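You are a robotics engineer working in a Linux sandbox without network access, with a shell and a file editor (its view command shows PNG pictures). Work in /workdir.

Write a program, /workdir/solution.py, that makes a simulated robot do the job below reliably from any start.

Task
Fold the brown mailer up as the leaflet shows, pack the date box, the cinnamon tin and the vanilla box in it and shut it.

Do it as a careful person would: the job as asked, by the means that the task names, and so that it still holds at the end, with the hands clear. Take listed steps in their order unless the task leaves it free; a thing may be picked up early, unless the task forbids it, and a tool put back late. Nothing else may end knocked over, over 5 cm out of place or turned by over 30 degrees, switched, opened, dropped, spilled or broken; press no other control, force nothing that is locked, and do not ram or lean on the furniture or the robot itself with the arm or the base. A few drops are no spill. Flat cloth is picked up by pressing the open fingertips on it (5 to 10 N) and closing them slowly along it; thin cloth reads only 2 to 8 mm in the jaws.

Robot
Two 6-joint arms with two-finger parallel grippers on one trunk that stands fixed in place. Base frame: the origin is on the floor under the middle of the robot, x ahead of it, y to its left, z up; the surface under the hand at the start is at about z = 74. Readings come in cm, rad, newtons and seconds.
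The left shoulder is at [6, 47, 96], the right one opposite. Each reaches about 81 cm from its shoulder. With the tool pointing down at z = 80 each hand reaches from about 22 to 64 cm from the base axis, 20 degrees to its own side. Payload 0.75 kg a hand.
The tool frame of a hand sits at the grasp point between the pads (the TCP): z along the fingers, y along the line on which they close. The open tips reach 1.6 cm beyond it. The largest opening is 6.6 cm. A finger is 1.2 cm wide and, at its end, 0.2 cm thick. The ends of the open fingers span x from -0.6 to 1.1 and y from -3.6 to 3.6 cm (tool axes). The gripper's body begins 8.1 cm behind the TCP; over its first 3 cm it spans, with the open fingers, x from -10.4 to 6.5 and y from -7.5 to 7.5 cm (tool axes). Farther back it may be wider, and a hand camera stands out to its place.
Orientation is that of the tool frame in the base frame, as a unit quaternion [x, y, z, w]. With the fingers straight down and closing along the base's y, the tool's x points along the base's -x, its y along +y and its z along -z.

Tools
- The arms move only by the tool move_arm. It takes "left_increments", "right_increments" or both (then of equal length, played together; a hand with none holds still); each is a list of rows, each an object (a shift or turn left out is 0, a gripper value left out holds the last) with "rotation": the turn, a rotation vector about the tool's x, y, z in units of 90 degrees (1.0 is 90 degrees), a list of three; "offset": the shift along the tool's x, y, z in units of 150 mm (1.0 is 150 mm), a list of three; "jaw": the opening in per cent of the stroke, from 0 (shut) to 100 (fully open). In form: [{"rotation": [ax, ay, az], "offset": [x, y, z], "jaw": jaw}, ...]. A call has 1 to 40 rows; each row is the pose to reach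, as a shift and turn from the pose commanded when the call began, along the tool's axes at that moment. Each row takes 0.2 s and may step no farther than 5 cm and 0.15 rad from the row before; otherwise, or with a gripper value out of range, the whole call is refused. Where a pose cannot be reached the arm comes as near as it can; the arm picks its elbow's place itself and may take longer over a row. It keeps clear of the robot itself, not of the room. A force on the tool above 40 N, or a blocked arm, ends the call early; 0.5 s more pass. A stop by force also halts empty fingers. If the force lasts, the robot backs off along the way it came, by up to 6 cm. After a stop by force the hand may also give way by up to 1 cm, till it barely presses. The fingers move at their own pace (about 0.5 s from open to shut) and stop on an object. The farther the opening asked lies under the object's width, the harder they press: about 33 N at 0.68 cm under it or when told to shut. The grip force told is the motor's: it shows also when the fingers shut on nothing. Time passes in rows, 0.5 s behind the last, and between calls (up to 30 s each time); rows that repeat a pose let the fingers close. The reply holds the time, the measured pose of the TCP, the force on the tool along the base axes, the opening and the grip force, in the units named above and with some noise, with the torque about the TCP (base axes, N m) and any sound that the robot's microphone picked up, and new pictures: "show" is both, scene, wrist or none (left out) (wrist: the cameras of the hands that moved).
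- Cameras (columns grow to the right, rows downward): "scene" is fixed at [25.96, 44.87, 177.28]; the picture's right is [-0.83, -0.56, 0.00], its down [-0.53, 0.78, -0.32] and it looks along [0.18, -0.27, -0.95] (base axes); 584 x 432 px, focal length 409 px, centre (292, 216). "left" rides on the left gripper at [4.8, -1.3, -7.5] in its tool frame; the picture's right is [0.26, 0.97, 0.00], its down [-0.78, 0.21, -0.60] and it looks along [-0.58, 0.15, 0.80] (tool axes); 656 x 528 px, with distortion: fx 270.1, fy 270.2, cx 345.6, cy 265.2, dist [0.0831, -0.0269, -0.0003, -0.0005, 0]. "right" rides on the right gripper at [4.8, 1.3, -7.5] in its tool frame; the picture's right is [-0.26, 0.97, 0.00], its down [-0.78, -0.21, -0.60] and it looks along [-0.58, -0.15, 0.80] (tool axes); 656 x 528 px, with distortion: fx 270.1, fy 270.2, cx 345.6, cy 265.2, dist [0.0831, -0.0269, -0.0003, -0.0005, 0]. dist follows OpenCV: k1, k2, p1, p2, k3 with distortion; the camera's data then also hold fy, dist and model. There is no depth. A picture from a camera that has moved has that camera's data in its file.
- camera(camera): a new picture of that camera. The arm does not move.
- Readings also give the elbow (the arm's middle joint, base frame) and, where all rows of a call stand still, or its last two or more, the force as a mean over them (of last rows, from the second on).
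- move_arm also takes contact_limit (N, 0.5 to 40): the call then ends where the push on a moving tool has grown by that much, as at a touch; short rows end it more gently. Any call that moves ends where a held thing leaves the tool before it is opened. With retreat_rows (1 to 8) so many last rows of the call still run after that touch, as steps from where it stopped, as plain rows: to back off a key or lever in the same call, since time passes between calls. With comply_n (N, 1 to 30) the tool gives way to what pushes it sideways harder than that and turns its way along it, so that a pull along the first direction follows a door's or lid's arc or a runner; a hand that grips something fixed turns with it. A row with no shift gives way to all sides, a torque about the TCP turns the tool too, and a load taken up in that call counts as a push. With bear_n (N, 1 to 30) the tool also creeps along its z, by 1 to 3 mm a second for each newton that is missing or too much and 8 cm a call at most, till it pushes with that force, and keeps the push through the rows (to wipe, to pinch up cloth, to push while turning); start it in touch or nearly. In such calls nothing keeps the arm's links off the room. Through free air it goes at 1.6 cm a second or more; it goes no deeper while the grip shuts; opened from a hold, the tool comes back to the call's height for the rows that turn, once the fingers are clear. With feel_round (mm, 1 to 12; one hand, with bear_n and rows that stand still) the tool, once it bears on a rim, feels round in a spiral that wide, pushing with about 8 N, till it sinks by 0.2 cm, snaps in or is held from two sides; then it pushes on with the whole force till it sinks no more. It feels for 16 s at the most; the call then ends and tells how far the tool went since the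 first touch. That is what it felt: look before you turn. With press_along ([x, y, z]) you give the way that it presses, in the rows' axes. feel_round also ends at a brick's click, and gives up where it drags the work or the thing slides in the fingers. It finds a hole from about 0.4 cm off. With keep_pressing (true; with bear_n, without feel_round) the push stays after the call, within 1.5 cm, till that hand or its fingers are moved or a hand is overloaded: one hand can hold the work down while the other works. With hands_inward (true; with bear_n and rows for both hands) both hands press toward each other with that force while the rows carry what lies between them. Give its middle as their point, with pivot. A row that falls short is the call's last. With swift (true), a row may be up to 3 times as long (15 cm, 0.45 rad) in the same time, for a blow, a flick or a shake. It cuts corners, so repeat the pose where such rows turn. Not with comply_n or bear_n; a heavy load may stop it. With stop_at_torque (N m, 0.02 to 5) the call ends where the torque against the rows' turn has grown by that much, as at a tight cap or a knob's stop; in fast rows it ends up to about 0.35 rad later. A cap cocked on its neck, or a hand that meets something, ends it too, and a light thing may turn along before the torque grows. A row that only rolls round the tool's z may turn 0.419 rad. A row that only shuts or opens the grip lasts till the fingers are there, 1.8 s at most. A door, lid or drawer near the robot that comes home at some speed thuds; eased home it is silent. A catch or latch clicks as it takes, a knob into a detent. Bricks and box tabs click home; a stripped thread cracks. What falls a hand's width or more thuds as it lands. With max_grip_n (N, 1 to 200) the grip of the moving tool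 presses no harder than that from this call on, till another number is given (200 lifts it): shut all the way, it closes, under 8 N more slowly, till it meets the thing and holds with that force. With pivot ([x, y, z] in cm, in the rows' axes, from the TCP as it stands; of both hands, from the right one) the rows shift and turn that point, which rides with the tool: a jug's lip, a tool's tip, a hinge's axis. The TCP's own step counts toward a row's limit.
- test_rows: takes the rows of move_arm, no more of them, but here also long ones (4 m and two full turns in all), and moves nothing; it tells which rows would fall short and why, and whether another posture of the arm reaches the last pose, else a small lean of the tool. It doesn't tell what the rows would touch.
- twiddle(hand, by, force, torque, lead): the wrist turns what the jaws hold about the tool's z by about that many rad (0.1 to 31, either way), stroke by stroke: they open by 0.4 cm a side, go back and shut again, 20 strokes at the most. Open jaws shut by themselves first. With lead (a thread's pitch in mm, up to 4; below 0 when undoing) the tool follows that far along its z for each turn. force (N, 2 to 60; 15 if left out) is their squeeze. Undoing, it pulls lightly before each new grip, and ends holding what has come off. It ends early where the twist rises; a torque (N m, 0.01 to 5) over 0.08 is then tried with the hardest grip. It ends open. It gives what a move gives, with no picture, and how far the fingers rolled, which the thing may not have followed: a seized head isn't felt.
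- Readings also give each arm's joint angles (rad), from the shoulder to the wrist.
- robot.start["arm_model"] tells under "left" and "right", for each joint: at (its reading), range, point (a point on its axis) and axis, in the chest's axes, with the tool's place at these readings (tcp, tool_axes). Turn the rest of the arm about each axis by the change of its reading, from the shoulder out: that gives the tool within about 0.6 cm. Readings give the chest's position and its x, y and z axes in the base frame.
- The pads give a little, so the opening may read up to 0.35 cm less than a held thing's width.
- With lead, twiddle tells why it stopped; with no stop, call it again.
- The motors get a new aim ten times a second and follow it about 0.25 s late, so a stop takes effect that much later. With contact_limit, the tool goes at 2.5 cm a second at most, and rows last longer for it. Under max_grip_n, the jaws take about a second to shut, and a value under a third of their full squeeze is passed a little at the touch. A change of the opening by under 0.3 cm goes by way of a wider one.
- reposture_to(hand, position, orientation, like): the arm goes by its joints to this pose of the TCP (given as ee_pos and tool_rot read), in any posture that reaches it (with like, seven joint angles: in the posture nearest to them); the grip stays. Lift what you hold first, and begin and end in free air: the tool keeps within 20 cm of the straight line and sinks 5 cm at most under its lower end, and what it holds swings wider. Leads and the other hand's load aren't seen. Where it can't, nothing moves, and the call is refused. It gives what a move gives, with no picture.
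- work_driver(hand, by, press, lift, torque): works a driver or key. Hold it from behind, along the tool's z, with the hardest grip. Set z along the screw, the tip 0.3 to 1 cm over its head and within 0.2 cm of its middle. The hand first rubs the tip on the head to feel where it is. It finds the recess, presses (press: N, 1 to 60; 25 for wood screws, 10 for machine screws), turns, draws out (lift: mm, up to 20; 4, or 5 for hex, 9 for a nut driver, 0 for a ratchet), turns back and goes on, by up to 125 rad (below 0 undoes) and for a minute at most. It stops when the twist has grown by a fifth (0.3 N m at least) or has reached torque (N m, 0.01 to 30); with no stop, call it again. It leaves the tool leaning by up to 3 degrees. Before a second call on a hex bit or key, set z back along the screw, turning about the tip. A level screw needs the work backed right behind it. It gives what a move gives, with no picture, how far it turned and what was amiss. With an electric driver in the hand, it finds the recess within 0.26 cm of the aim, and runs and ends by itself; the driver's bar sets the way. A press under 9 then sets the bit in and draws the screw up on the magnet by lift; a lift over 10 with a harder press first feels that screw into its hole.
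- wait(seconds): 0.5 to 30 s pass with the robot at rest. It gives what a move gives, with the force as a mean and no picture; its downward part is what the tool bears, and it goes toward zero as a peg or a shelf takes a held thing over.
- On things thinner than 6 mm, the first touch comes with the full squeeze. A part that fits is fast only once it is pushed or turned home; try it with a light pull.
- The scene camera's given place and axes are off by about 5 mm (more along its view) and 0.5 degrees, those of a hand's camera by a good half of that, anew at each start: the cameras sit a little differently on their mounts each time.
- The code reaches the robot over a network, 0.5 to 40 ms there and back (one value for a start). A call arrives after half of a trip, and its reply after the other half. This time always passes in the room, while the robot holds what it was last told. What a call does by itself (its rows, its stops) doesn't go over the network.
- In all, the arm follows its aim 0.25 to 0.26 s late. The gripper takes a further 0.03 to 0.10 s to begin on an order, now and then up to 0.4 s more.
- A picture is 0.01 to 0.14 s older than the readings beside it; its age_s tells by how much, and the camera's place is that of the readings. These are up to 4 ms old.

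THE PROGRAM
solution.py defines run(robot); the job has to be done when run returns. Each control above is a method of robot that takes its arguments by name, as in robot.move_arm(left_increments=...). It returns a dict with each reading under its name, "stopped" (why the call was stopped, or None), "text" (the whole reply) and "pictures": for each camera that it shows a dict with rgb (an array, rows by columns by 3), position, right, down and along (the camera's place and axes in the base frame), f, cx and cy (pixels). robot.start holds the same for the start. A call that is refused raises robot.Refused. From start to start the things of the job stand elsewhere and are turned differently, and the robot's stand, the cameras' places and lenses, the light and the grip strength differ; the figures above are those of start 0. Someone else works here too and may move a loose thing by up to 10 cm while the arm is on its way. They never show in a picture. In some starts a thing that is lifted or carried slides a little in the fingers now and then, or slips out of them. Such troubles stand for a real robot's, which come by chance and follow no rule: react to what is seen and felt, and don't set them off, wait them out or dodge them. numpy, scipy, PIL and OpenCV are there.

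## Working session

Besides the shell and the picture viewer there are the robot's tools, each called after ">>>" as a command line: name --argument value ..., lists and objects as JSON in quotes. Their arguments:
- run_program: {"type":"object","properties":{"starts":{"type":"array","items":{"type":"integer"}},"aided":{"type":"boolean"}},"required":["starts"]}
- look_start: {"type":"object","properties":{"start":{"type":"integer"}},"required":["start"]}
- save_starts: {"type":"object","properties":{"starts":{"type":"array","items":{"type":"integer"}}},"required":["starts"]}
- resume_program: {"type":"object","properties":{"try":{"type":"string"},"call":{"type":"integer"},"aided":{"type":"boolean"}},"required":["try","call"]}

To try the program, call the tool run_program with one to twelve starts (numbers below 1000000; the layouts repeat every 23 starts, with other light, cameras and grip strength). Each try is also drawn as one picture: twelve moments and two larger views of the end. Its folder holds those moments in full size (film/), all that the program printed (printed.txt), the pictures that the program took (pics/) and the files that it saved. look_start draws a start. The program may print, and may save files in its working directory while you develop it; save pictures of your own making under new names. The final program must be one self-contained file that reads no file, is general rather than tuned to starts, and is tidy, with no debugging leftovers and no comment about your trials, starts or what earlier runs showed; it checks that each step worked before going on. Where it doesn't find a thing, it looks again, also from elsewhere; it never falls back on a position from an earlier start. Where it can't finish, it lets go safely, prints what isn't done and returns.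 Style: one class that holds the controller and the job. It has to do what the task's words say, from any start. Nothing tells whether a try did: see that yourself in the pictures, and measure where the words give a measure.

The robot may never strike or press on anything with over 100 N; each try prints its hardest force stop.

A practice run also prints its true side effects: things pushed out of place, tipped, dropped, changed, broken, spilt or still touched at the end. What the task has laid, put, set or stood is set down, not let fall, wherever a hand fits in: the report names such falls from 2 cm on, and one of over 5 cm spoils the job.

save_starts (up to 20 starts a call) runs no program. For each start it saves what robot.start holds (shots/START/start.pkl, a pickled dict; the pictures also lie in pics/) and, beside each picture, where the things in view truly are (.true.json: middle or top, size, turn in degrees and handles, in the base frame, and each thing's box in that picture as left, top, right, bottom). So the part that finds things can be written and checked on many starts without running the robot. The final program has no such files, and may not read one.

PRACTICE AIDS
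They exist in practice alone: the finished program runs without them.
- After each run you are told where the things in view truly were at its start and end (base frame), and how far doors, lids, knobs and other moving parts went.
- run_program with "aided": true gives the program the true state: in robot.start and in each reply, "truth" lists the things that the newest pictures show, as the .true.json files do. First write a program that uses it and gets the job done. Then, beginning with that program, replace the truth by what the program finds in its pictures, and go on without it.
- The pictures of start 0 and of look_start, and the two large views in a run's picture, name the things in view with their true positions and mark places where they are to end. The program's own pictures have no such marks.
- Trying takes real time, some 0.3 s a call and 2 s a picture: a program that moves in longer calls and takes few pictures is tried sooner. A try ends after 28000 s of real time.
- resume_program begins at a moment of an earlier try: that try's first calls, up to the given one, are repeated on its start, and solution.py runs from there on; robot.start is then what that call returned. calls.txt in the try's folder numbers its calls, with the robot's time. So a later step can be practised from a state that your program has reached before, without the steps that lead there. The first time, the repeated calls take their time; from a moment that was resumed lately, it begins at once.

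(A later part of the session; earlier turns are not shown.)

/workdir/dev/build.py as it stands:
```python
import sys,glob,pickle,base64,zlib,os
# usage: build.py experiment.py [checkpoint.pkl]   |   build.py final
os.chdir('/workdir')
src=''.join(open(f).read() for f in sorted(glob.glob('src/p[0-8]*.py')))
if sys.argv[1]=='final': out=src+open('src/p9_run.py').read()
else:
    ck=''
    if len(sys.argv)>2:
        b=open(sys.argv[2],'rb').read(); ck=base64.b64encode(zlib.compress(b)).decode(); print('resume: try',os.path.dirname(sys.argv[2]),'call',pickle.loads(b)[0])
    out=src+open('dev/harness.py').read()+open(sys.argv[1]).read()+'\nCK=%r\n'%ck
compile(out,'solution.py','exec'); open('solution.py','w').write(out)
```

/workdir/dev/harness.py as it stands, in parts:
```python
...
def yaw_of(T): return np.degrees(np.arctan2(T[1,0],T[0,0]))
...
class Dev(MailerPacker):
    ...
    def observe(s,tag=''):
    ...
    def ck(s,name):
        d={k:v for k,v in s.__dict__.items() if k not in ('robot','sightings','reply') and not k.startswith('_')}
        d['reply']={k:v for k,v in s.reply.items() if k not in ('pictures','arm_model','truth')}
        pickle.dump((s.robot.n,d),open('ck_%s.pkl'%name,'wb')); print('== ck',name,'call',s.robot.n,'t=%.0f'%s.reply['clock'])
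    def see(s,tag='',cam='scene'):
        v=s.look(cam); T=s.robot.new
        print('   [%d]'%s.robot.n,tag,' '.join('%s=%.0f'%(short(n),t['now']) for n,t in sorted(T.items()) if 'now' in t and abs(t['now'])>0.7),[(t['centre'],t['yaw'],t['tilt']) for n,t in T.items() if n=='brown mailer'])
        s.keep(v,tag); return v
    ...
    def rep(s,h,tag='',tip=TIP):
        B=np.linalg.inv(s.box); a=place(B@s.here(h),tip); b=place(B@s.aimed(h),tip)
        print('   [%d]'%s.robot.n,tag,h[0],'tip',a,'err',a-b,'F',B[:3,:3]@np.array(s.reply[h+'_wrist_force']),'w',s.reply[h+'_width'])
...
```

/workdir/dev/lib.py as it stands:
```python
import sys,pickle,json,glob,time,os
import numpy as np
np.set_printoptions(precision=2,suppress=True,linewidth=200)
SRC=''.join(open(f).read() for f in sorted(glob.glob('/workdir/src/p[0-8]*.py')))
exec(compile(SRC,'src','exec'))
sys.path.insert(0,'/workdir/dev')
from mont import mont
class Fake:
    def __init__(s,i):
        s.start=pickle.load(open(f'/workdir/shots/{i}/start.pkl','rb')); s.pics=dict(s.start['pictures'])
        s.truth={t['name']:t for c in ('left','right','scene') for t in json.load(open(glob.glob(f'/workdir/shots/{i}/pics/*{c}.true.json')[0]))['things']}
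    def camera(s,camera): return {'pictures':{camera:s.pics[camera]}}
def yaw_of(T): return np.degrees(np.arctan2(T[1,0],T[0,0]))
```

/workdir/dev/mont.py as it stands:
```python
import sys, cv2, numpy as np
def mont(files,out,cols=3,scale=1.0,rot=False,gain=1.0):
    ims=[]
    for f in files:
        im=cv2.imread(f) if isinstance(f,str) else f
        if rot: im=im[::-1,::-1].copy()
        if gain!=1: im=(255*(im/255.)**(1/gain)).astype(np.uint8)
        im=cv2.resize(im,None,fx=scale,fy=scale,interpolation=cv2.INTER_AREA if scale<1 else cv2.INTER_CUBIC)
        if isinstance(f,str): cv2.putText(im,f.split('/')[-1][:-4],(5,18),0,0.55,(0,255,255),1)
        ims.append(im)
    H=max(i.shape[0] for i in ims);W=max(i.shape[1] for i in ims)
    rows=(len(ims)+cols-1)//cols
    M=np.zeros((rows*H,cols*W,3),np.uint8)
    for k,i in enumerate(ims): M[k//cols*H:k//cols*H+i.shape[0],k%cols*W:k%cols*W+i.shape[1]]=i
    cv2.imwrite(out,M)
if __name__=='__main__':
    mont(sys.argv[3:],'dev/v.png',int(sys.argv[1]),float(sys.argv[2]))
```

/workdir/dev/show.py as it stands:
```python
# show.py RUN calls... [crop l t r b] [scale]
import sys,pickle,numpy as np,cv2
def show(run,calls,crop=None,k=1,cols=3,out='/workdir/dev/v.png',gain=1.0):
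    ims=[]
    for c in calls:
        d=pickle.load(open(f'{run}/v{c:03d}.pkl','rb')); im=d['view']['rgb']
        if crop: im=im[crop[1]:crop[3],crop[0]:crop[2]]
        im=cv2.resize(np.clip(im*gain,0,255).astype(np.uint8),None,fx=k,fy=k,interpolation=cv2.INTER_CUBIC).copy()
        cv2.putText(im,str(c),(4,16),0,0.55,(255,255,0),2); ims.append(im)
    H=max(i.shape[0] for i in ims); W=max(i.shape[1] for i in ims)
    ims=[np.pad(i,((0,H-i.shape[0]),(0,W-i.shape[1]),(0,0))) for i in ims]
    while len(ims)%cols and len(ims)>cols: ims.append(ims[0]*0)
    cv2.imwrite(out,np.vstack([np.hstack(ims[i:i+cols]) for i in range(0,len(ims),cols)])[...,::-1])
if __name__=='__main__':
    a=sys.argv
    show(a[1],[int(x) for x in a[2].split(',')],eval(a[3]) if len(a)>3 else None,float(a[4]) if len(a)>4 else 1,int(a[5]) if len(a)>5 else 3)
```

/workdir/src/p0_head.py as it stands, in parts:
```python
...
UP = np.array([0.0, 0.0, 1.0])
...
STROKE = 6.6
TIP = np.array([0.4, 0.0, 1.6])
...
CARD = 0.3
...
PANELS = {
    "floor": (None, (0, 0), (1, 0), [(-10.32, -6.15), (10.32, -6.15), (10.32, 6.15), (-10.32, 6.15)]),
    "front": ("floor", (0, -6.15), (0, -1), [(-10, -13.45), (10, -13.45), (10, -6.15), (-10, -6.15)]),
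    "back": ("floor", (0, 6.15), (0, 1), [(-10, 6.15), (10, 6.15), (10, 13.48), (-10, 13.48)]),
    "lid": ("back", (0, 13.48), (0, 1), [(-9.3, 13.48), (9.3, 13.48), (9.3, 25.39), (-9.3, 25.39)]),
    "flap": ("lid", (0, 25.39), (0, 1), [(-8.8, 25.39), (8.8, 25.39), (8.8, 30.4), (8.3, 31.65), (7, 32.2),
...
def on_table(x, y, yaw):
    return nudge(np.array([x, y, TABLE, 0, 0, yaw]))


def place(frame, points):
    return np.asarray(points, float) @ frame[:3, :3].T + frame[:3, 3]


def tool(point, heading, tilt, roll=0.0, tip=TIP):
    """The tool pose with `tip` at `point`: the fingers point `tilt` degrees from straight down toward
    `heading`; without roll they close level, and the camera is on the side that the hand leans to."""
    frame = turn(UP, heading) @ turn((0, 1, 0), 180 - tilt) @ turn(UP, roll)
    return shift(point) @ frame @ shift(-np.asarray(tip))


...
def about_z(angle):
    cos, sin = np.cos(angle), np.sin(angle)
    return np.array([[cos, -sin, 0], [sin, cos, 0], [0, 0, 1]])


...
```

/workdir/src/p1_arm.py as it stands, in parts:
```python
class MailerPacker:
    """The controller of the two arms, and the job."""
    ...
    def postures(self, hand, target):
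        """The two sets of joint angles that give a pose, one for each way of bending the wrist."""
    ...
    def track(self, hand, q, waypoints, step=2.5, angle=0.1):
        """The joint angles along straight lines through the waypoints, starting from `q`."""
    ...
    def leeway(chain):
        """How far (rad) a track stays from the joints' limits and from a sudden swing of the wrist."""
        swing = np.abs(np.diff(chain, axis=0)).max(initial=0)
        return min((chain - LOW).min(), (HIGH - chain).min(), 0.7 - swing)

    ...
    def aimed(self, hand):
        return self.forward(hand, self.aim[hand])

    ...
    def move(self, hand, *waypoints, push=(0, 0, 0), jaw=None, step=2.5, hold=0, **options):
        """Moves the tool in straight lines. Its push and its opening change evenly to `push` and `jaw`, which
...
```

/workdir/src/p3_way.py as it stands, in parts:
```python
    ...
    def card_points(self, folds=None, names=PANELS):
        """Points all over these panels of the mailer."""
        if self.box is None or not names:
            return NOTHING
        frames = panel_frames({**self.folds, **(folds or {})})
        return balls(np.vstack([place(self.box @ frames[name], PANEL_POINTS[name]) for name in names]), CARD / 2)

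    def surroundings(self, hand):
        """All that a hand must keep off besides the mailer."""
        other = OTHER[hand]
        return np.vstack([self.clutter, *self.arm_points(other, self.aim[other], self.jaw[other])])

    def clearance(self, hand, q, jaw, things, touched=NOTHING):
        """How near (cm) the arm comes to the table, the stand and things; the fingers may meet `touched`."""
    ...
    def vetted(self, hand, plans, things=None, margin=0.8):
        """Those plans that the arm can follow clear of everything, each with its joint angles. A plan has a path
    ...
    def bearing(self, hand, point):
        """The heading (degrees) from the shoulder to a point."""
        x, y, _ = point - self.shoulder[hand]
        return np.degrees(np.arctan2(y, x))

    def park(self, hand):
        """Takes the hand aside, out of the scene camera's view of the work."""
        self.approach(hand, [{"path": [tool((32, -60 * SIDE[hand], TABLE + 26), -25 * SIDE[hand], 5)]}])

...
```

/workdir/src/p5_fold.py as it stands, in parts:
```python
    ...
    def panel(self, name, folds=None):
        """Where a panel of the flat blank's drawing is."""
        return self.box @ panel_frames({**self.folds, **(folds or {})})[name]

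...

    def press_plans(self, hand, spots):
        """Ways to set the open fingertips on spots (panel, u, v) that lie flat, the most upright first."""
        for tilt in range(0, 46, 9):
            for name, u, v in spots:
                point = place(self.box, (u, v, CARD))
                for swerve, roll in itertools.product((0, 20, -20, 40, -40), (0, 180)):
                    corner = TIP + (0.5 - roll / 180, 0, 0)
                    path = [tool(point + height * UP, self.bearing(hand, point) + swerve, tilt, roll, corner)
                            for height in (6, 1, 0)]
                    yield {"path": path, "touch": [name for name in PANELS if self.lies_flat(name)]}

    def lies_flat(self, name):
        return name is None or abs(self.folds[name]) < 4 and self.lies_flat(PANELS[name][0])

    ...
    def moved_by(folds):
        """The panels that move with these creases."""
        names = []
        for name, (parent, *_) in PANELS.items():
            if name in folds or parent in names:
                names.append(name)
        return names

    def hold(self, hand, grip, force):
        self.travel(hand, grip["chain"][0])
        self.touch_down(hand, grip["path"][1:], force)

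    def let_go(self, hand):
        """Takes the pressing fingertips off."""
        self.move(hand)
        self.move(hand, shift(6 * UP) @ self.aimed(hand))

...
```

>>> resume_program --try "runs/011_start0" --call 54 --aided true

```text
start 0: the program ran to its end; ended at 107 s after 48 calls; force stops 0; side effects: kit box left dust is still touched; kit box right side is still touched; kit box right inner is still touched; picture: runs/026_start0/film.png
truly, at the start (base frame, cm): brown mailer middle [35.3, 30.4, 74.1], turned -91.0 degrees; date box middle [36.7, -4.6, 76.4], turned -166.0 degrees; brown mailer inside top [35.7, 30.4, 74.3], turned -91.0 degrees; cinnamon tin middle [39.3, -12.7, 76.4], turned -162.0 degrees; vanilla box middle [41.6, -20.0, 76.4], turned -159.0 degrees; brown mailer right outer wall middle [35.2, 16.4, 74.1], turned to 0.0 degrees (shut 90.0, open 0.0); goods board middle [39.1, -12.2, 74.8], turned -162.0 degrees; brown mailer right front ear middle [25.5, 17.8, 74.1], turned to -0.0 degrees (shut 90.0, open 0.0); brown mailer right wall top middle [35.1, 12.4, 74.1], turned to 0.0 degrees (shut 90.0, open 0.0); brown mailer front wall middle [25.6, 30.5, 74.1], turned to 0.0 degrees (shut 90.0, open 0.0); brown mailer right back ear middle [44.8, 17.5, 74.1], turned to 0.0 degrees (shut 90.0, open 0.0); brown mailer back wall middle [45.2, 30.3, 74.1], turned to -0.0 degrees (shut 90.0, open 0.0); brown mailer right inner wall middle [35.1, 8.5, 74.1], turned to 0.0 degrees (shut 90.0, open 0.0); brown mailer right lid wing middle [54.6, 18.2, 74.1], turned to 0.0 degrees (shut 90.0, open 0.0); brown mailer left outer wall middle [35.5, 44.4, 74.1], turned to 0.0 degrees (shut 90.0, open 0.0); brown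 mailer lid middle [54.8, 30.1, 74.1], turned to -0.0 degrees (shut 90.0, open 0.0)
truly, at the end (base frame, cm): brown mailer middle [33.7, 30.7, 77.2], turned -85.0 degrees; date box middle [36.7, -4.6, 76.4], turned -166.0 degrees; brown mailer inside top [34.1, 30.7, 77.3], turned -85.0 degrees; cinnamon tin middle [39.3, -12.7, 76.4], turned -162.0 degrees; vanilla box middle [41.6, -20.0, 76.4], turned -159.0 degrees; brown mailer left lid wing middle [51.9, 43.2, 82.4], turned to 16.8 degrees (shut 90.0, open 0.0); brown mailer right wall top middle [35.1, 13.1, 74.1], turned to 5.9 degrees (shut 90.0, open 0.0); brown mailer right inner wall middle [35.4, 9.2, 74.1], turned to -0.0 degrees (shut 90.0, open 0.0); brown mailer right outer wall middle [34.8, 17.0, 74.5], turned to 6.9 degrees (shut 90.0, open 0.0); brown mailer right front ear middle [25.1, 17.5, 74.6], turned to 4.7 degrees (shut 90.0, open 0.0); brown mailer left back ear middle [42.3, 43.8, 80.4], turned to 0.0 degrees (shut 90.0, open 0.0); brown mailer lid middle [52.9, 31.9, 79.0], turned to 4.4 degrees (shut 90.0, open 0.0); brown mailer right back ear middle [44.3, 19.0, 74.9], turned to 3.8 degrees (shut 90.0, open 0.0); brown mailer tuck flap middle [62.1, 32.2, 80.7], turned to 0.0 degrees (shut 90.0, open 0.0); brown mailer back wall middle [43.4, 31.4, 77.6], turned to 6.2 degrees (shut 90.0, open 0.0); brown mailer front wall middle [23.9, 29.9, 77.2], turned to 0.0 degrees (shut 90.0, open 0.0)
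truly, parts that move: brown mailer right outer wall turns from 90 (shut) to 0 (open) degrees: 0 at the start, -0.1 to 6.9 on the way, 6.9 at the end; brown mailer right front ear turns from 90 (shut) to 0 (open) degrees: -0 at the start, -0 to 4.7 on the way, 4.7 at the end; brown mailer right wall top turns from 90 (shut) to 0 (open) degrees: 0 at the start, 0 to 5.9 on the way, 5.9 at the end; brown mailer front wall turns from 90 (shut) to 0 (open) degrees: 0 at the start, 0 to 0 on the way, 0 at the end; brown mailer right back ear turns from 90 (shut) to 0 (open) degrees: 0 at the start, 0 to 3.8 on the way, 3.8 at the end; brown mailer back wall turns from 90 (shut) to 0 (open) degrees: -0 at the start, -0 to 10.8 on the way, 6.2 at the end; brown mailer right inner wall turns from 90 (shut) to 0 (open) degrees: 0 at the start, -0.2 to 0.1 on the way, -0 at the end; brown mailer right lid wing turns from 90 (shut) to 0 (open) degrees: 0 at the start, 0 to 0 on the way, 0 at the end
15.11  22.7    1.96] err [-0.17  0.01 -0.39] F [-13.92   9.97   1.4 ] w 6.62
   [76] up l tip [-14.89  22.66   2.63] err [-0.27 -0.03 -0.44] F [-14.82   9.47   2.6 ] w 6.62
   [77] up l tip [-14.37  22.79   3.45] err [-0.16  0.1  -0.3 ] F [-14.32  10.77   6.6 ] w 6.62
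   [78] up l tip [-13.9   22.79   4.12] err [-0.18  0.1  -0.26] F [-14.32   9.67   6.9 ] w 6.62
height 4.115141206629758
   [81] ploughed Lwing=16 [([35.3, 30.5, 74.2], -91.0, 0)]
== ck plough call 81 t=91
[[-20.73  38.61  94.13  59.07  66.06 131.08]
 [-11.39  43.25  93.6   65.97  58.29 130.42]]
   [85] scooped l tip [-12.09  20.98   1.47] err [-0.45 -0.12 -0.57] F [-1.11  2.8  -2.9 ] w 6.61
   [86]  Lwing=27 Rbackear=1 Rfrontear=1 Router=1 [([35.3, 30.5, 74.3], -91.0, 1)]
   [87]  Lwing=27 Rbackear=1 Rfrontear=1 Router=1 [([35.3, 30.5, 74.3], -91.0, 1)]
   [88] pinched l tip [-10.78  21.07   2.43] err [ 0.77 -0.02  0.19] F [ 3.21 -2.59  0.7 ] w 0.18
33.4
   [89]  back=1 Lwing=36 Rbackear=2 Rfrontear=2 Router=3 [([35.3, 30.5, 74.6], -90.0, 3)]
   [90]  back=1 Lwing=36 Rbackear=2 Rfrontear=2 Router=3 [([35.3, 30.5, 74.6], -90.0, 3)]
== ck pinch call 90 t=99
   [91] {'back': 10, 'lid': 0} l tip [-11.02  20.35   4.2 ] err [ 0.53 -0.18 -0.51] F [ 0.6  3.5 -1.9] w 0.18
   [92]  back=5 Lwing=36 lid=4 Rbackear=2 Rfrontear=3 Router=3 [([35.0, 30.6, 74.7], -90.0, 3)]
   [93] {'back': 20, 'lid': 0} l tip [-11.14  19.35   6.6 ] err [ 0.4  -0.18 -0.54] F [ 0.9  3.7 -3.2] w 0.17
   [94]  back=11 Lwing=35 lid=9 Rbackear=2 Rfrontear=3 Router=3 Rtop=1 [([34.7, 30.7, 74.9], -89.0, 4)]
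   [95] {'back': 20, 'lid': -10, 'left wing': 30} l tip [-11.3   20.11   5.13] err [ 0.55 -0.17 -0.38] F [ 3.09 -4.5   0.2 ] w 0.18
   [96]  back=4 Lwing=23 lid=4 Rbackear=3 Rfrontear=3 Router=4 Rtop=2 [([34.8, 30.6, 75.5], -89.0, 6)]
   [97] {'back': 30, 'lid': -20, 'left wing': 30} l tip [-11.51  19.76   6.1 ] err [ 0.35  0.02 -0.57] F [ 1.7  4.4 -3.1] w 0.17
   [98]  back=5 Lwing=21 lid=4 Rbackear=3 Rfrontear=4 Router=5 Rtop=3 [([34.6, 30.6, 76.0], -88.0, 8)]
   [99] {'back': 40, 'lid': -30, 'left wing': 30} l tip [-11.82  19.01   7.42] err [ 0.03 -0.   -0.29] F [-0.29  4.5  -2.5 ] w 0.17
   [100]  back=6 Lwing=18 lid=4 Rbackear=3 Rfrontear=4 Router=6 Rtop=5 [([34.1, 30.7, 76.7], -87.0, 11)]
   [101] {'back': 50, 'lid': -40, 'left wing': 30} l tip [-12.14  18.25   8.25] err [-0.29  0.15 -0.37] F [-0.79  5.1  -2.6 ] w 0.17
   [102]  back=6 Lwing=17 lid=4 Rbackear=4 Rfrontear=5 Router=7 Rtop=6 [([33.7, 30.7, 77.2], -85.0, 13)]
```

```bash
cd /workdir; python3 dev/show.py runs/026_start0 87,90,94,102 None 0.8 2
```

```text
(no output)
```

View /workdir/dev/v.png

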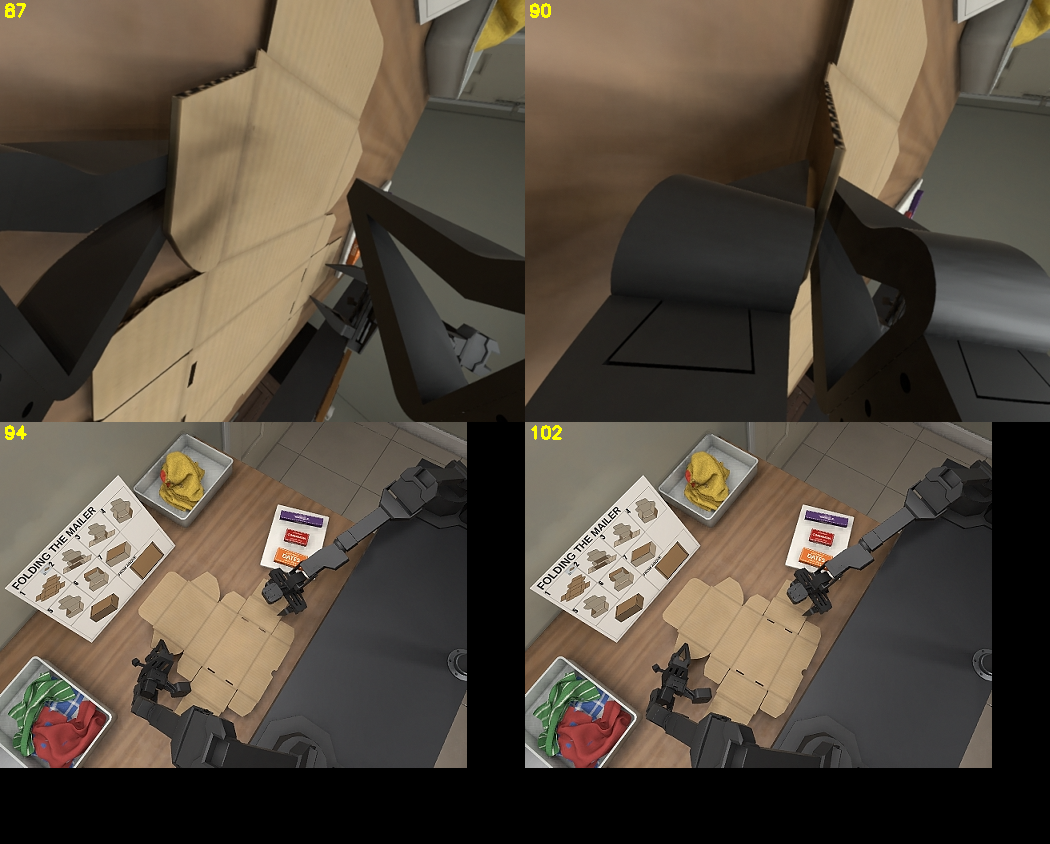

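```bash
cd /workdir
cat > dev/e7.py <<'EOF'
def experiment(m):
    h='left'; W='left wing'
    m.let_go('right'); m.park('right'); m.folds={n:0.0 for n in PANELS}; m.folds[W]=40
    rel=np.linalg.inv(m.box)@m.aimed(h)
    m.box=m.box@np.eye(4); goal=on_table(33,30,np.radians(-90))
    m.move(h,goal@rel,step=1.5,hold=1); m.observe('carried'); print(m.box[:2,3],yaw_of(m.box))
    m.folds={n:0.0 for n in PANELS}; m.folds[W]=40
    m.box=on_table(*m.box[:2,3],np.radians(yaw_of(m.box)))
    for wend in (10,25,40):
        folds=[{'back':108*t,'lid':12*min(1,5*t),W:40+(wend-40)*t} for t in np.linspace(0,1,10)]
        path=[m.panel(W,f)@m.pinch for f in folds]
        ch=m.track(h,m.aim[h],path,99,9); print(wend,m.leeway(ch),np.degrees(ch[-1]))
        if m.leeway(ch)>0.03: break
    swept=np.vstack([m.clutter]+[m.card_points(f,m.moved_by(f)) for f in folds])
    grip=next(m.vetted('right',m.press_plans('right',[('floor',u,v) for u in (6,7.5,8.5) for v in (-1,-2.5)]),swept,0.8))
    print(place(np.linalg.inv(m.box)@grip['path'][-1],TIP),grip['path'][-1][:3,2])
    m.hold('right',grip,25); m.ck('floor')
    for k in (3,6,8,9):
        m.move(h,*path[(0 if k==3 else last)+1:k+1],step=1.2,hold=1); last=k; m.rep(h,str(folds[k])); m.see()
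    for f in ({'back':88,'lid':0},{'back':88,'lid':-15},{'back':88,'lid':-30},{'back':88,'lid':-45}):
        m.move(h,m.panel(W,{W:wend,**f})@m.pinch,step=1,hold=1); m.rep(h,str(f)); m.see()
        if f['lid']==0: m.ck('back')
EOF
python3 dev/build.py dev/e7.py runs/026_start0/ck_pinch.pkl
```

```text
resume: try runs/026_start0 call 90
```

>>> resume_program --try "runs/026_start0" --call 90 --aided true

```text
start 0: the program ran to its end; ended at 106 s after 6 calls; force stops 0; side effects: kit box left dust is still touched; picture: runs/027_start0/film.png
truly, at the start (base frame, cm): brown mailer middle [35.3, 30.4, 74.1], turned -91.0 degrees; date box middle [36.7, -4.6, 76.4], turned -166.0 degrees; brown mailer inside top [35.7, 30.4, 74.3], turned -91.0 degrees; cinnamon tin middle [39.3, -12.7, 76.4], turned -162.0 degrees; vanilla box middle [41.6, -20.0, 76.4], turned -159.0 degrees; brown mailer right outer wall middle [35.2, 16.4, 74.1], turned to 0.0 degrees (shut 90.0, open 0.0); goods board middle [39.1, -12.2, 74.8], turned -162.0 degrees; brown mailer right front ear middle [25.5, 17.8, 74.1], turned to -0.0 degrees (shut 90.0, open 0.0); brown mailer right wall top middle [35.1, 12.4, 74.1], turned to 0.0 degrees (shut 90.0, open 0.0); brown mailer front wall middle [25.6, 30.5, 74.1], turned to 0.0 degrees (shut 90.0, open 0.0); brown mailer right back ear middle [44.8, 17.5, 74.1], turned to 0.0 degrees (shut 90.0, open 0.0); brown mailer back wall middle [45.2, 30.3, 74.1], turned to -0.0 degrees (shut 90.0, open 0.0); brown mailer right inner wall middle [35.1, 8.5, 74.1], turned to 0.0 degrees (shut 90.0, open 0.0); brown mailer right lid wing middle [54.6, 18.2, 74.1], turned to 0.0 degrees (shut 90.0, open 0.0); brown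 mailer left outer wall middle [35.5, 44.4, 74.1], turned to 0.0 degrees (shut 90.0, open 0.0); brown mailer lid middle [54.8, 30.1, 74.1], turned to -0.0 degrees (shut 90.0, open 0.0)
truly, at the end (base frame, cm): brown mailer middle [33.3, 30.5, 74.4], turned -90.0 degrees; date box middle [36.7, -4.6, 76.4], turned -166.0 degrees; brown mailer inside top [33.7, 30.5, 74.5], turned -90.0 degrees; cinnamon tin middle [39.3, -12.7, 76.4], turned -162.0 degrees; vanilla box middle [41.6, -20.0, 76.4], turned -159.0 degrees; brown mailer left lid wing middle [52.7, 41.9, 76.3], turned to 38.2 degrees (shut 90.0, open 0.0); brown mailer left back ear middle [42.9, 43.3, 74.7], turned to 0.0 degrees (shut 90.0, open 0.0); brown mailer lid middle [52.8, 30.6, 74.4], turned to 0.4 degrees (shut 90.0, open 0.0); brown mailer tuck flap middle [62.0, 30.6, 74.4], turned to 0.0 degrees (shut 90.0, open 0.0); brown mailer back wall middle [43.1, 30.5, 74.4], turned to -0.1 degrees (shut 90.0, open 0.0); brown mailer left outer wall middle [33.2, 44.5, 74.6], turned to -0.6 degrees (shut 90.0, open 0.0); brown mailer left wall top middle [33.2, 48.5, 74.7], turned to -0.0 degrees (shut 90.0, open 0.0); brown mailer left inner wall middle [33.2, 52.4, 74.7], turned to -0.0 degrees (shut 90.0, open 0.0); brown mailer right lid wing middle [52.8, 18.6, 74.2], turned to 1.2 degrees (shut 90.0, open 0.0); brown mailer right back ear middle [43.0, 17.8, 74.2], turned to 1.3 degrees (shut 90.0, open 0.0); brown mailer left front ear middle [23.6, 43.2, 74.7], turned to 0.0 degrees (shut 90.0, open 0.0)
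truly, parts that move: brown mailer right outer wall turns from 90 (shut) to 0 (open) degrees: 0 at the start, -0.1 to 2.5 on the way, 2 at the end; brown mailer right front ear turns from 90 (shut) to 0 (open) degrees: -0 at the start, -0 to 2.4 on the way, 1.8 at the end; brown mailer right wall top turns from 90 (shut) to 0 (open) degrees: 0 at the start, 0 to 0.3 on the way, 0.2 at the end; brown mailer front wall turns from 90 (shut) to 0 (open) degrees: 0 at the start, 0 to 0 on the way, 0 at the end; brown mailer right back ear turns from 90 (shut) to 0 (open) degrees: 0 at the start, 0 to 2.3 on the way, 1.3 at the end; brown mailer back wall turns from 90 (shut) to 0 (open) degrees: -0 at the start, -0.1 to 0.6 on the way, -0.1 at the end; brown mailer right inner wall turns from 90 (shut) to 0 (open) degrees: 0 at the start, -0.2 to 0.1 on the way, 0 at the end; brown mailer right lid wing turns from 90 (shut) to 0 (open) degrees: 0 at the start, 0 to 1.3 on the way, 1.2 at the end
   [96] carried Lwing=38 Rbackear=1 Rwing=1 [([33.3, 30.5, 74.4], -90.0, 1)]
[33.26 30.68] -89.42731685085941
10 0.19195108190284915 [-31.71  51.06 121.35  62.21 111.62 -24.11]
Traceback (most recent call last):
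  File "solution.py", line 853, in run
    try: experiment(m)
         ~~~~~~~~~~^^^
  File "solution.py", line 870, in experiment
    grip=next(m.vetted('right',m.press_plans('right',[('floor',u,v) for u in (6,7.5,8.5) for v in (-1,-2.5)]),swept,0.8))
StopIteration
```

```bash
cd /workdir; python3 - <<'EOF'
s=open('src/p5_fold.py').read()
a=s.index('    def press_plans(self'); b=s.index('    def lies_flat')
s=s[:a]+'''    def press_plans(self, hand, spots):
        """Ways to set the open fingertips, or from far off the lower one, on spots (panel, u, v) that lie flat."""
        level = [(tilt, roll, TIP + (0.5 - roll / 180, 0, 0)) for tilt in range(0, 46, 9) for roll in (0, 180)]
        upright = [(tilt, roll, TIP + (0, roll / 90 * (STROKE + 0.3) / 2, 0)) for tilt in (50, 57) for roll in (90, -90)]
        for (tilt, roll, tip), (name, u, v), swerve in itertools.product(level + upright, spots, (0, 20, -20, 40, -40)):
            point = place(self.box, (u, v, CARD))
            heading = self.bearing(hand, point) + swerve
            back = about_z(np.radians(heading))[:, 0] * (tilt > 30)
            path = [tool(point + height * (UP - back / 2), heading, tilt, roll, tip) for height in (6, 1, 0)]
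            yield {"path": path, "touch": [name for name in PANELS if self.lies_flat(name)]}

'''+s[b:]
open('src/p5_fold.py','w').write(s)
EOF
python3 - <<'EOF'
import sys; sys.path.insert(0,'/workdir/dev')
from lib import *
for r in (90,-90):
    T=tool((0,0,0),0,55,r); print(r,T[:3,1], place(T,TIP+(0,r/90*3.3,0)))
EOF
```

```text
90 [0.57 0.   0.82] [1.89 0.   2.7 ]
-90 [-0.57  0.   -0.82] [ 1.89 -0.    2.7 ]
```

```bash
cd /workdir; sed -i 's|TIP + (0, roll / 90 \* (STROKE + 0.3) / 2, 0))|TIP - (0, roll / 90 * (STROKE + 0.3) / 2, 0))|' src/p5_fold.py
python3 dev/build.py dev/e7.py runs/026_start0/ck_pinch.pkl
```

```text
resume: try runs/026_start0 call 90
```

>>> resume_program --try "runs/026_start0" --call 90 --aided true

```text
start 0: the program ran to its end; ended at 106 s after 6 calls; force stops 0; side effects: kit box left dust is still touched; picture: runs/028_start0/film.png
truly, at the start (base frame, cm): brown mailer middle [35.3, 30.4, 74.1], turned -91.0 degrees; date box middle [36.7, -4.6, 76.4], turned -166.0 degrees; brown mailer inside top [35.7, 30.4, 74.3], turned -91.0 degrees; cinnamon tin middle [39.3, -12.7, 76.4], turned -162.0 degrees; vanilla box middle [41.6, -20.0, 76.4], turned -159.0 degrees; brown mailer right outer wall middle [35.2, 16.4, 74.1], turned to 0.0 degrees (shut 90.0, open 0.0); goods board middle [39.1, -12.2, 74.8], turned -162.0 degrees; brown mailer right front ear middle [25.5, 17.8, 74.1], turned to -0.0 degrees (shut 90.0, open 0.0); brown mailer right wall top middle [35.1, 12.4, 74.1], turned to 0.0 degrees (shut 90.0, open 0.0); brown mailer front wall middle [25.6, 30.5, 74.1], turned to 0.0 degrees (shut 90.0, open 0.0); brown mailer right back ear middle [44.8, 17.5, 74.1], turned to 0.0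 degrees (shut 90.0, open 0.0); brown mailer back wall middle [45.2, 30.3, 74.1], turned to -0.0 degrees (shut 90.0, open 0.0); brown mailer right inner wall middle [35.1, 8.5, 74.1], turned to 0.0 degrees (shut 90.0, open 0.0); brown mailer right lid wing middle [54.6, 18.2, 74.1], turned to 0.0 degrees (shut 90.0, open 0.0); brown mailer left outer wall middle [35.5, 44.4, 74.1], turned to 0.0 degrees (shut 90.0, open 0.0); brown mailer lid middle [54.8, 30.1, 74.1], turned to -0.0 degrees (shut 90.0, open 0.0)
truly, at the end (base frame, cm): brown mailer middle [33.3, 30.5, 74.4], turned -90.0 degrees; date box middle [36.7, -4.6, 76.4], turned -166.0 degrees; brown mailer inside top [33.7, 30.5, 74.5], turned -90.0 degrees; cinnamon tin middle [39.3, -12.7, 76.4], turned -162.0 degrees; vanilla box middle [41.6, -20.0, 76.4], turned -159.0 degrees; brown mailer left lid wing middle [52.7, 41.9, 76.3], turned to 38.3 degrees (shut 90.0, open 0.0); brown mailer left back ear middle [42.9, 43.3, 74.6], turned to 0.0 degrees (shut 90.0, open 0.0); brown mailer lid middle [52.8, 30.6, 74.4], turned to 0.4 degrees (shut 90.0, open 0.0); brown mailer tuck flap middle [62.0, 30.6, 74.4], turned to 0.0 degrees (shut 90.0, open 0.0); brown mailer back wall middle [43.1, 30.6, 74.4], turned to -0.1 degrees (shut 90.0, open 0.0); brown mailer left outer wall middle [33.3, 44.5, 74.6], turned to -0.6 degrees (shut 90.0, open 0.0); brown mailer left wall top middle [33.3, 48.5, 74.7], turned to -0.0 degrees (shut 90.0, open 0.0); brown mailer left inner wall middle [33.3, 52.4, 74.7], turned to -0.0 degrees (shut 90.0, open 0.0); brown mailer right lid wing middle [52.8, 18.7, 74.2], turned to 1.2 degrees (shut 90.0, open 0.0); brown mailer right back ear middle [43.0, 17.8, 74.2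], turned to 1.3 degrees (shut 90.0, open 0.0); brown mailer left front ear middle [23.6, 43.3, 74.6], turned to 0.0 degrees (shut 90.0, open 0.0)
truly, parts that move: brown mailer right outer wall turns from 90 (shut) to 0 (open) degrees: 0 at the start, 0 to 2.5 on the way, 2.1 at the end; brown mailer right front ear turns from 90 (shut) to 0 (open) degrees: -0 at the start, -0 to 2.4 on the way, 1.9 at the end; brown mailer right wall top turns from 90 (shut) to 0 (open) degrees: 0 at the start, 0 to 0.3 on the way, 0.2 at the end; brown mailer front wall turns from 90 (shut) to 0 (open) degrees: 0 at the start, 0 to 0 on the way, 0 at the end; brown mailer right back ear turns from 90 (shut) to 0 (open) degrees: 0 at the start, 0 to 2.3 on the way, 1.3 at the end; brown mailer back wall turns from 90 (shut) to 0 (open) degrees: -0 at the start, -0.1 to 0.6 on the way, -0.1 at the end; brown mailer right inner wall turns from 90 (shut) to 0 (open) degrees: 0 at the start, -0.2 to 0 on the way, -0.1 at the end; brown mailer right lid wing turns from 90 (shut) to 0 (open) degrees: 0 at the start, 0 to 1.3 on the way, 1.2 at the end
   [96] carried Lwing=38 Rbackear=1 Rwing=1 [([33.3, 30.5, 74.4], -90.0, 1)]
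[33.29 30.71] -89.54629266538203
10 0.19237609477472817 [-31.67  51.08 121.15  62.19 111.71 -23.95]
Traceback (most recent call last):
  File "solution.py", line 853, in run
    try: experiment(m)
         ~~~~~~~~~~^^^
  File "solution.py", line 870, in experiment
    grip=next(m.vetted('right',m.press_plans('right',[('floor',u,v) for u in (6,7.5,8.5) for v in (-1,-2.5)]),swept,0.8))
StopIteration
```

```bash
cd /workdir; cat >> dev/lib.py <<'EOF'

def load(ck,view=None):
    n,d=pickle.load(open(ck,'rb')); m=MailerPacker.__new__(MailerPacker); m.__dict__.update(d)
    if view:
        v=pickle.load(open(view,'rb')); m.aim=dict(v['aim']); m.jaw=dict(v['jaw']); m.box=v['box']; m.folds=dict(v['folds'])
    return m
def why(m,hand,plans,things=None,n=12):
    things=m.surroundings(hand) if things is None else things
    k=0
    for plan in plans:
        path,touch,jaw=plan['path'],plan.get('touch',()),plan.get('jaw',STROKE)
        rest=[x for x in PANELS if x not in touch and not plan.get('carries')]
        for q in m.postures(hand,path[0]):
            ch=m.track(hand,q,path[1:],99,9); lw=m.leeway(ch)
            if lw<-0.1: continue
            c=[m.clearance(hand,q,jaw,np.vstack([things,m.card_points(f,rest)]),m.card_points(f,touch)) for q,f in zip(ch,plan.get('folds',[None]*len(path)))]
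            print('z',path[-1][:3,2],'y',path[-1][:3,1],'lee %.2f'%lw,'clear',np.array(c)); k+=1
        if k>=n: break
EOF
python3 - <<'EOF'
exec(open('/workdir/dev/lib.py').read())
m=load('/workdir/runs/026_start0/ck_pinch.pkl','/workdir/runs/028_start0/v096.pkl'); W='left wing'
m.box=on_table(33.3,30.7,np.radians(-89.5)); m.folds={n:0.0 for n in PANELS}; m.folds[W]=40
folds=[{'back':108*t,'lid':12*min(1,5*t),W:40+(10-40)*t} for t in np.linspace(0,1,10)]
swept=np.vstack([m.clutter]+[m.card_points(f,m.moved_by(f)) for f in folds])
P=lambda:m.press_plans('right',[('floor',u,v) for u in (7.5,8.5,9.3) for v in (-2.5,-4)])
why(m,'right',P(),swept,14); print(); why(m,'right',P(),m.clutter,5)
EOF
```

```text
z [ 0.24  0.67 -0.71] y [-0.94  0.34  0.  ] lee -0.07 clear [-0.03 -0.95 -0.87]
z [ 0.23  0.67 -0.71] y [-0.95  0.32  0.  ] lee -0.04 clear [ 0.64  0.02 -0.  ]
z [ 0.24  0.66 -0.71] y [-0.94  0.34  0.  ] lee -0.02 clear [ 0.45 -0.85 -0.9 ]
z [-0.    0.71 -0.71] y [-1. -0.  0.] lee -0.10 clear [-0.82 -1.32 -1.52]
z [-0.    0.71 -0.71] y [-1. -0.  0.] lee -0.10 clear [-0.82 -1.32 -1.52]
z [ 0.45  0.54 -0.71] y [-0.77  0.64  0.  ] lee -0.10 clear [ 0.95 -0.36 -0.49]
z [ 0.45  0.54 -0.71] y [-0.77  0.64  0.  ] lee -0.10 clear [ 0.95 -0.36 -0.49]
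z [ 0.23  0.67 -0.71] y [-0.95  0.32  0.  ] lee 0.01 clear [ 1.08 -0.06  0.  ]
z [-0.01  0.71 -0.71] y [-1.   -0.02  0.  ] lee -0.06 clear [-1.01 -0.24 -0.24]
z [-0.01  0.71 -0.71] y [-1.   -0.02  0.  ] lee -0.06 clear [-1.01 -0.24 -0.24]
z [ 0.44  0.55 -0.71] y [-0.78  0.63  0.  ] lee -0.06 clear [-0.07 -0.5  -0.5 ]
z [ 0.44  0.55 -0.71] y [-0.78  0.63  0.  ] lee -0.06 clear [-0.07 -0.5  -0.5 ]
z [-0.02  0.71 -0.71] y [1.   0.02 0.  ] lee -0.09 clear [-1.31 -0.16  0.04]
z [-0.02  0.71 -0.71] y [1.   0.02 0.  ] lee -0.09 clear [-1.31 -0.16  0.04]

z [ 0.24  0.67 -0.71] y [-0.94  0.34  0.  ] lee -0.07 clear [2.92 2.24 1.46]
z [ 0.23  0.67 -0.71] y [-0.95  0.32  0.  ] lee -0.04 clear [2.16 0.92 1.08]
z [ 0.24  0.66 -0.71] y [-0.94  0.34  0.  ] lee -0.02 clear [2.9  2.18 1.51]
z [-0.    0.71 -0.71] y [-1. -0.  0.] lee -0.10 clear [5.69 2.18 1.47]
z [-0.    0.71 -0.71] y [-1. -0.  0.] lee -0.10 clear [5.69 2.18 1.47]
```

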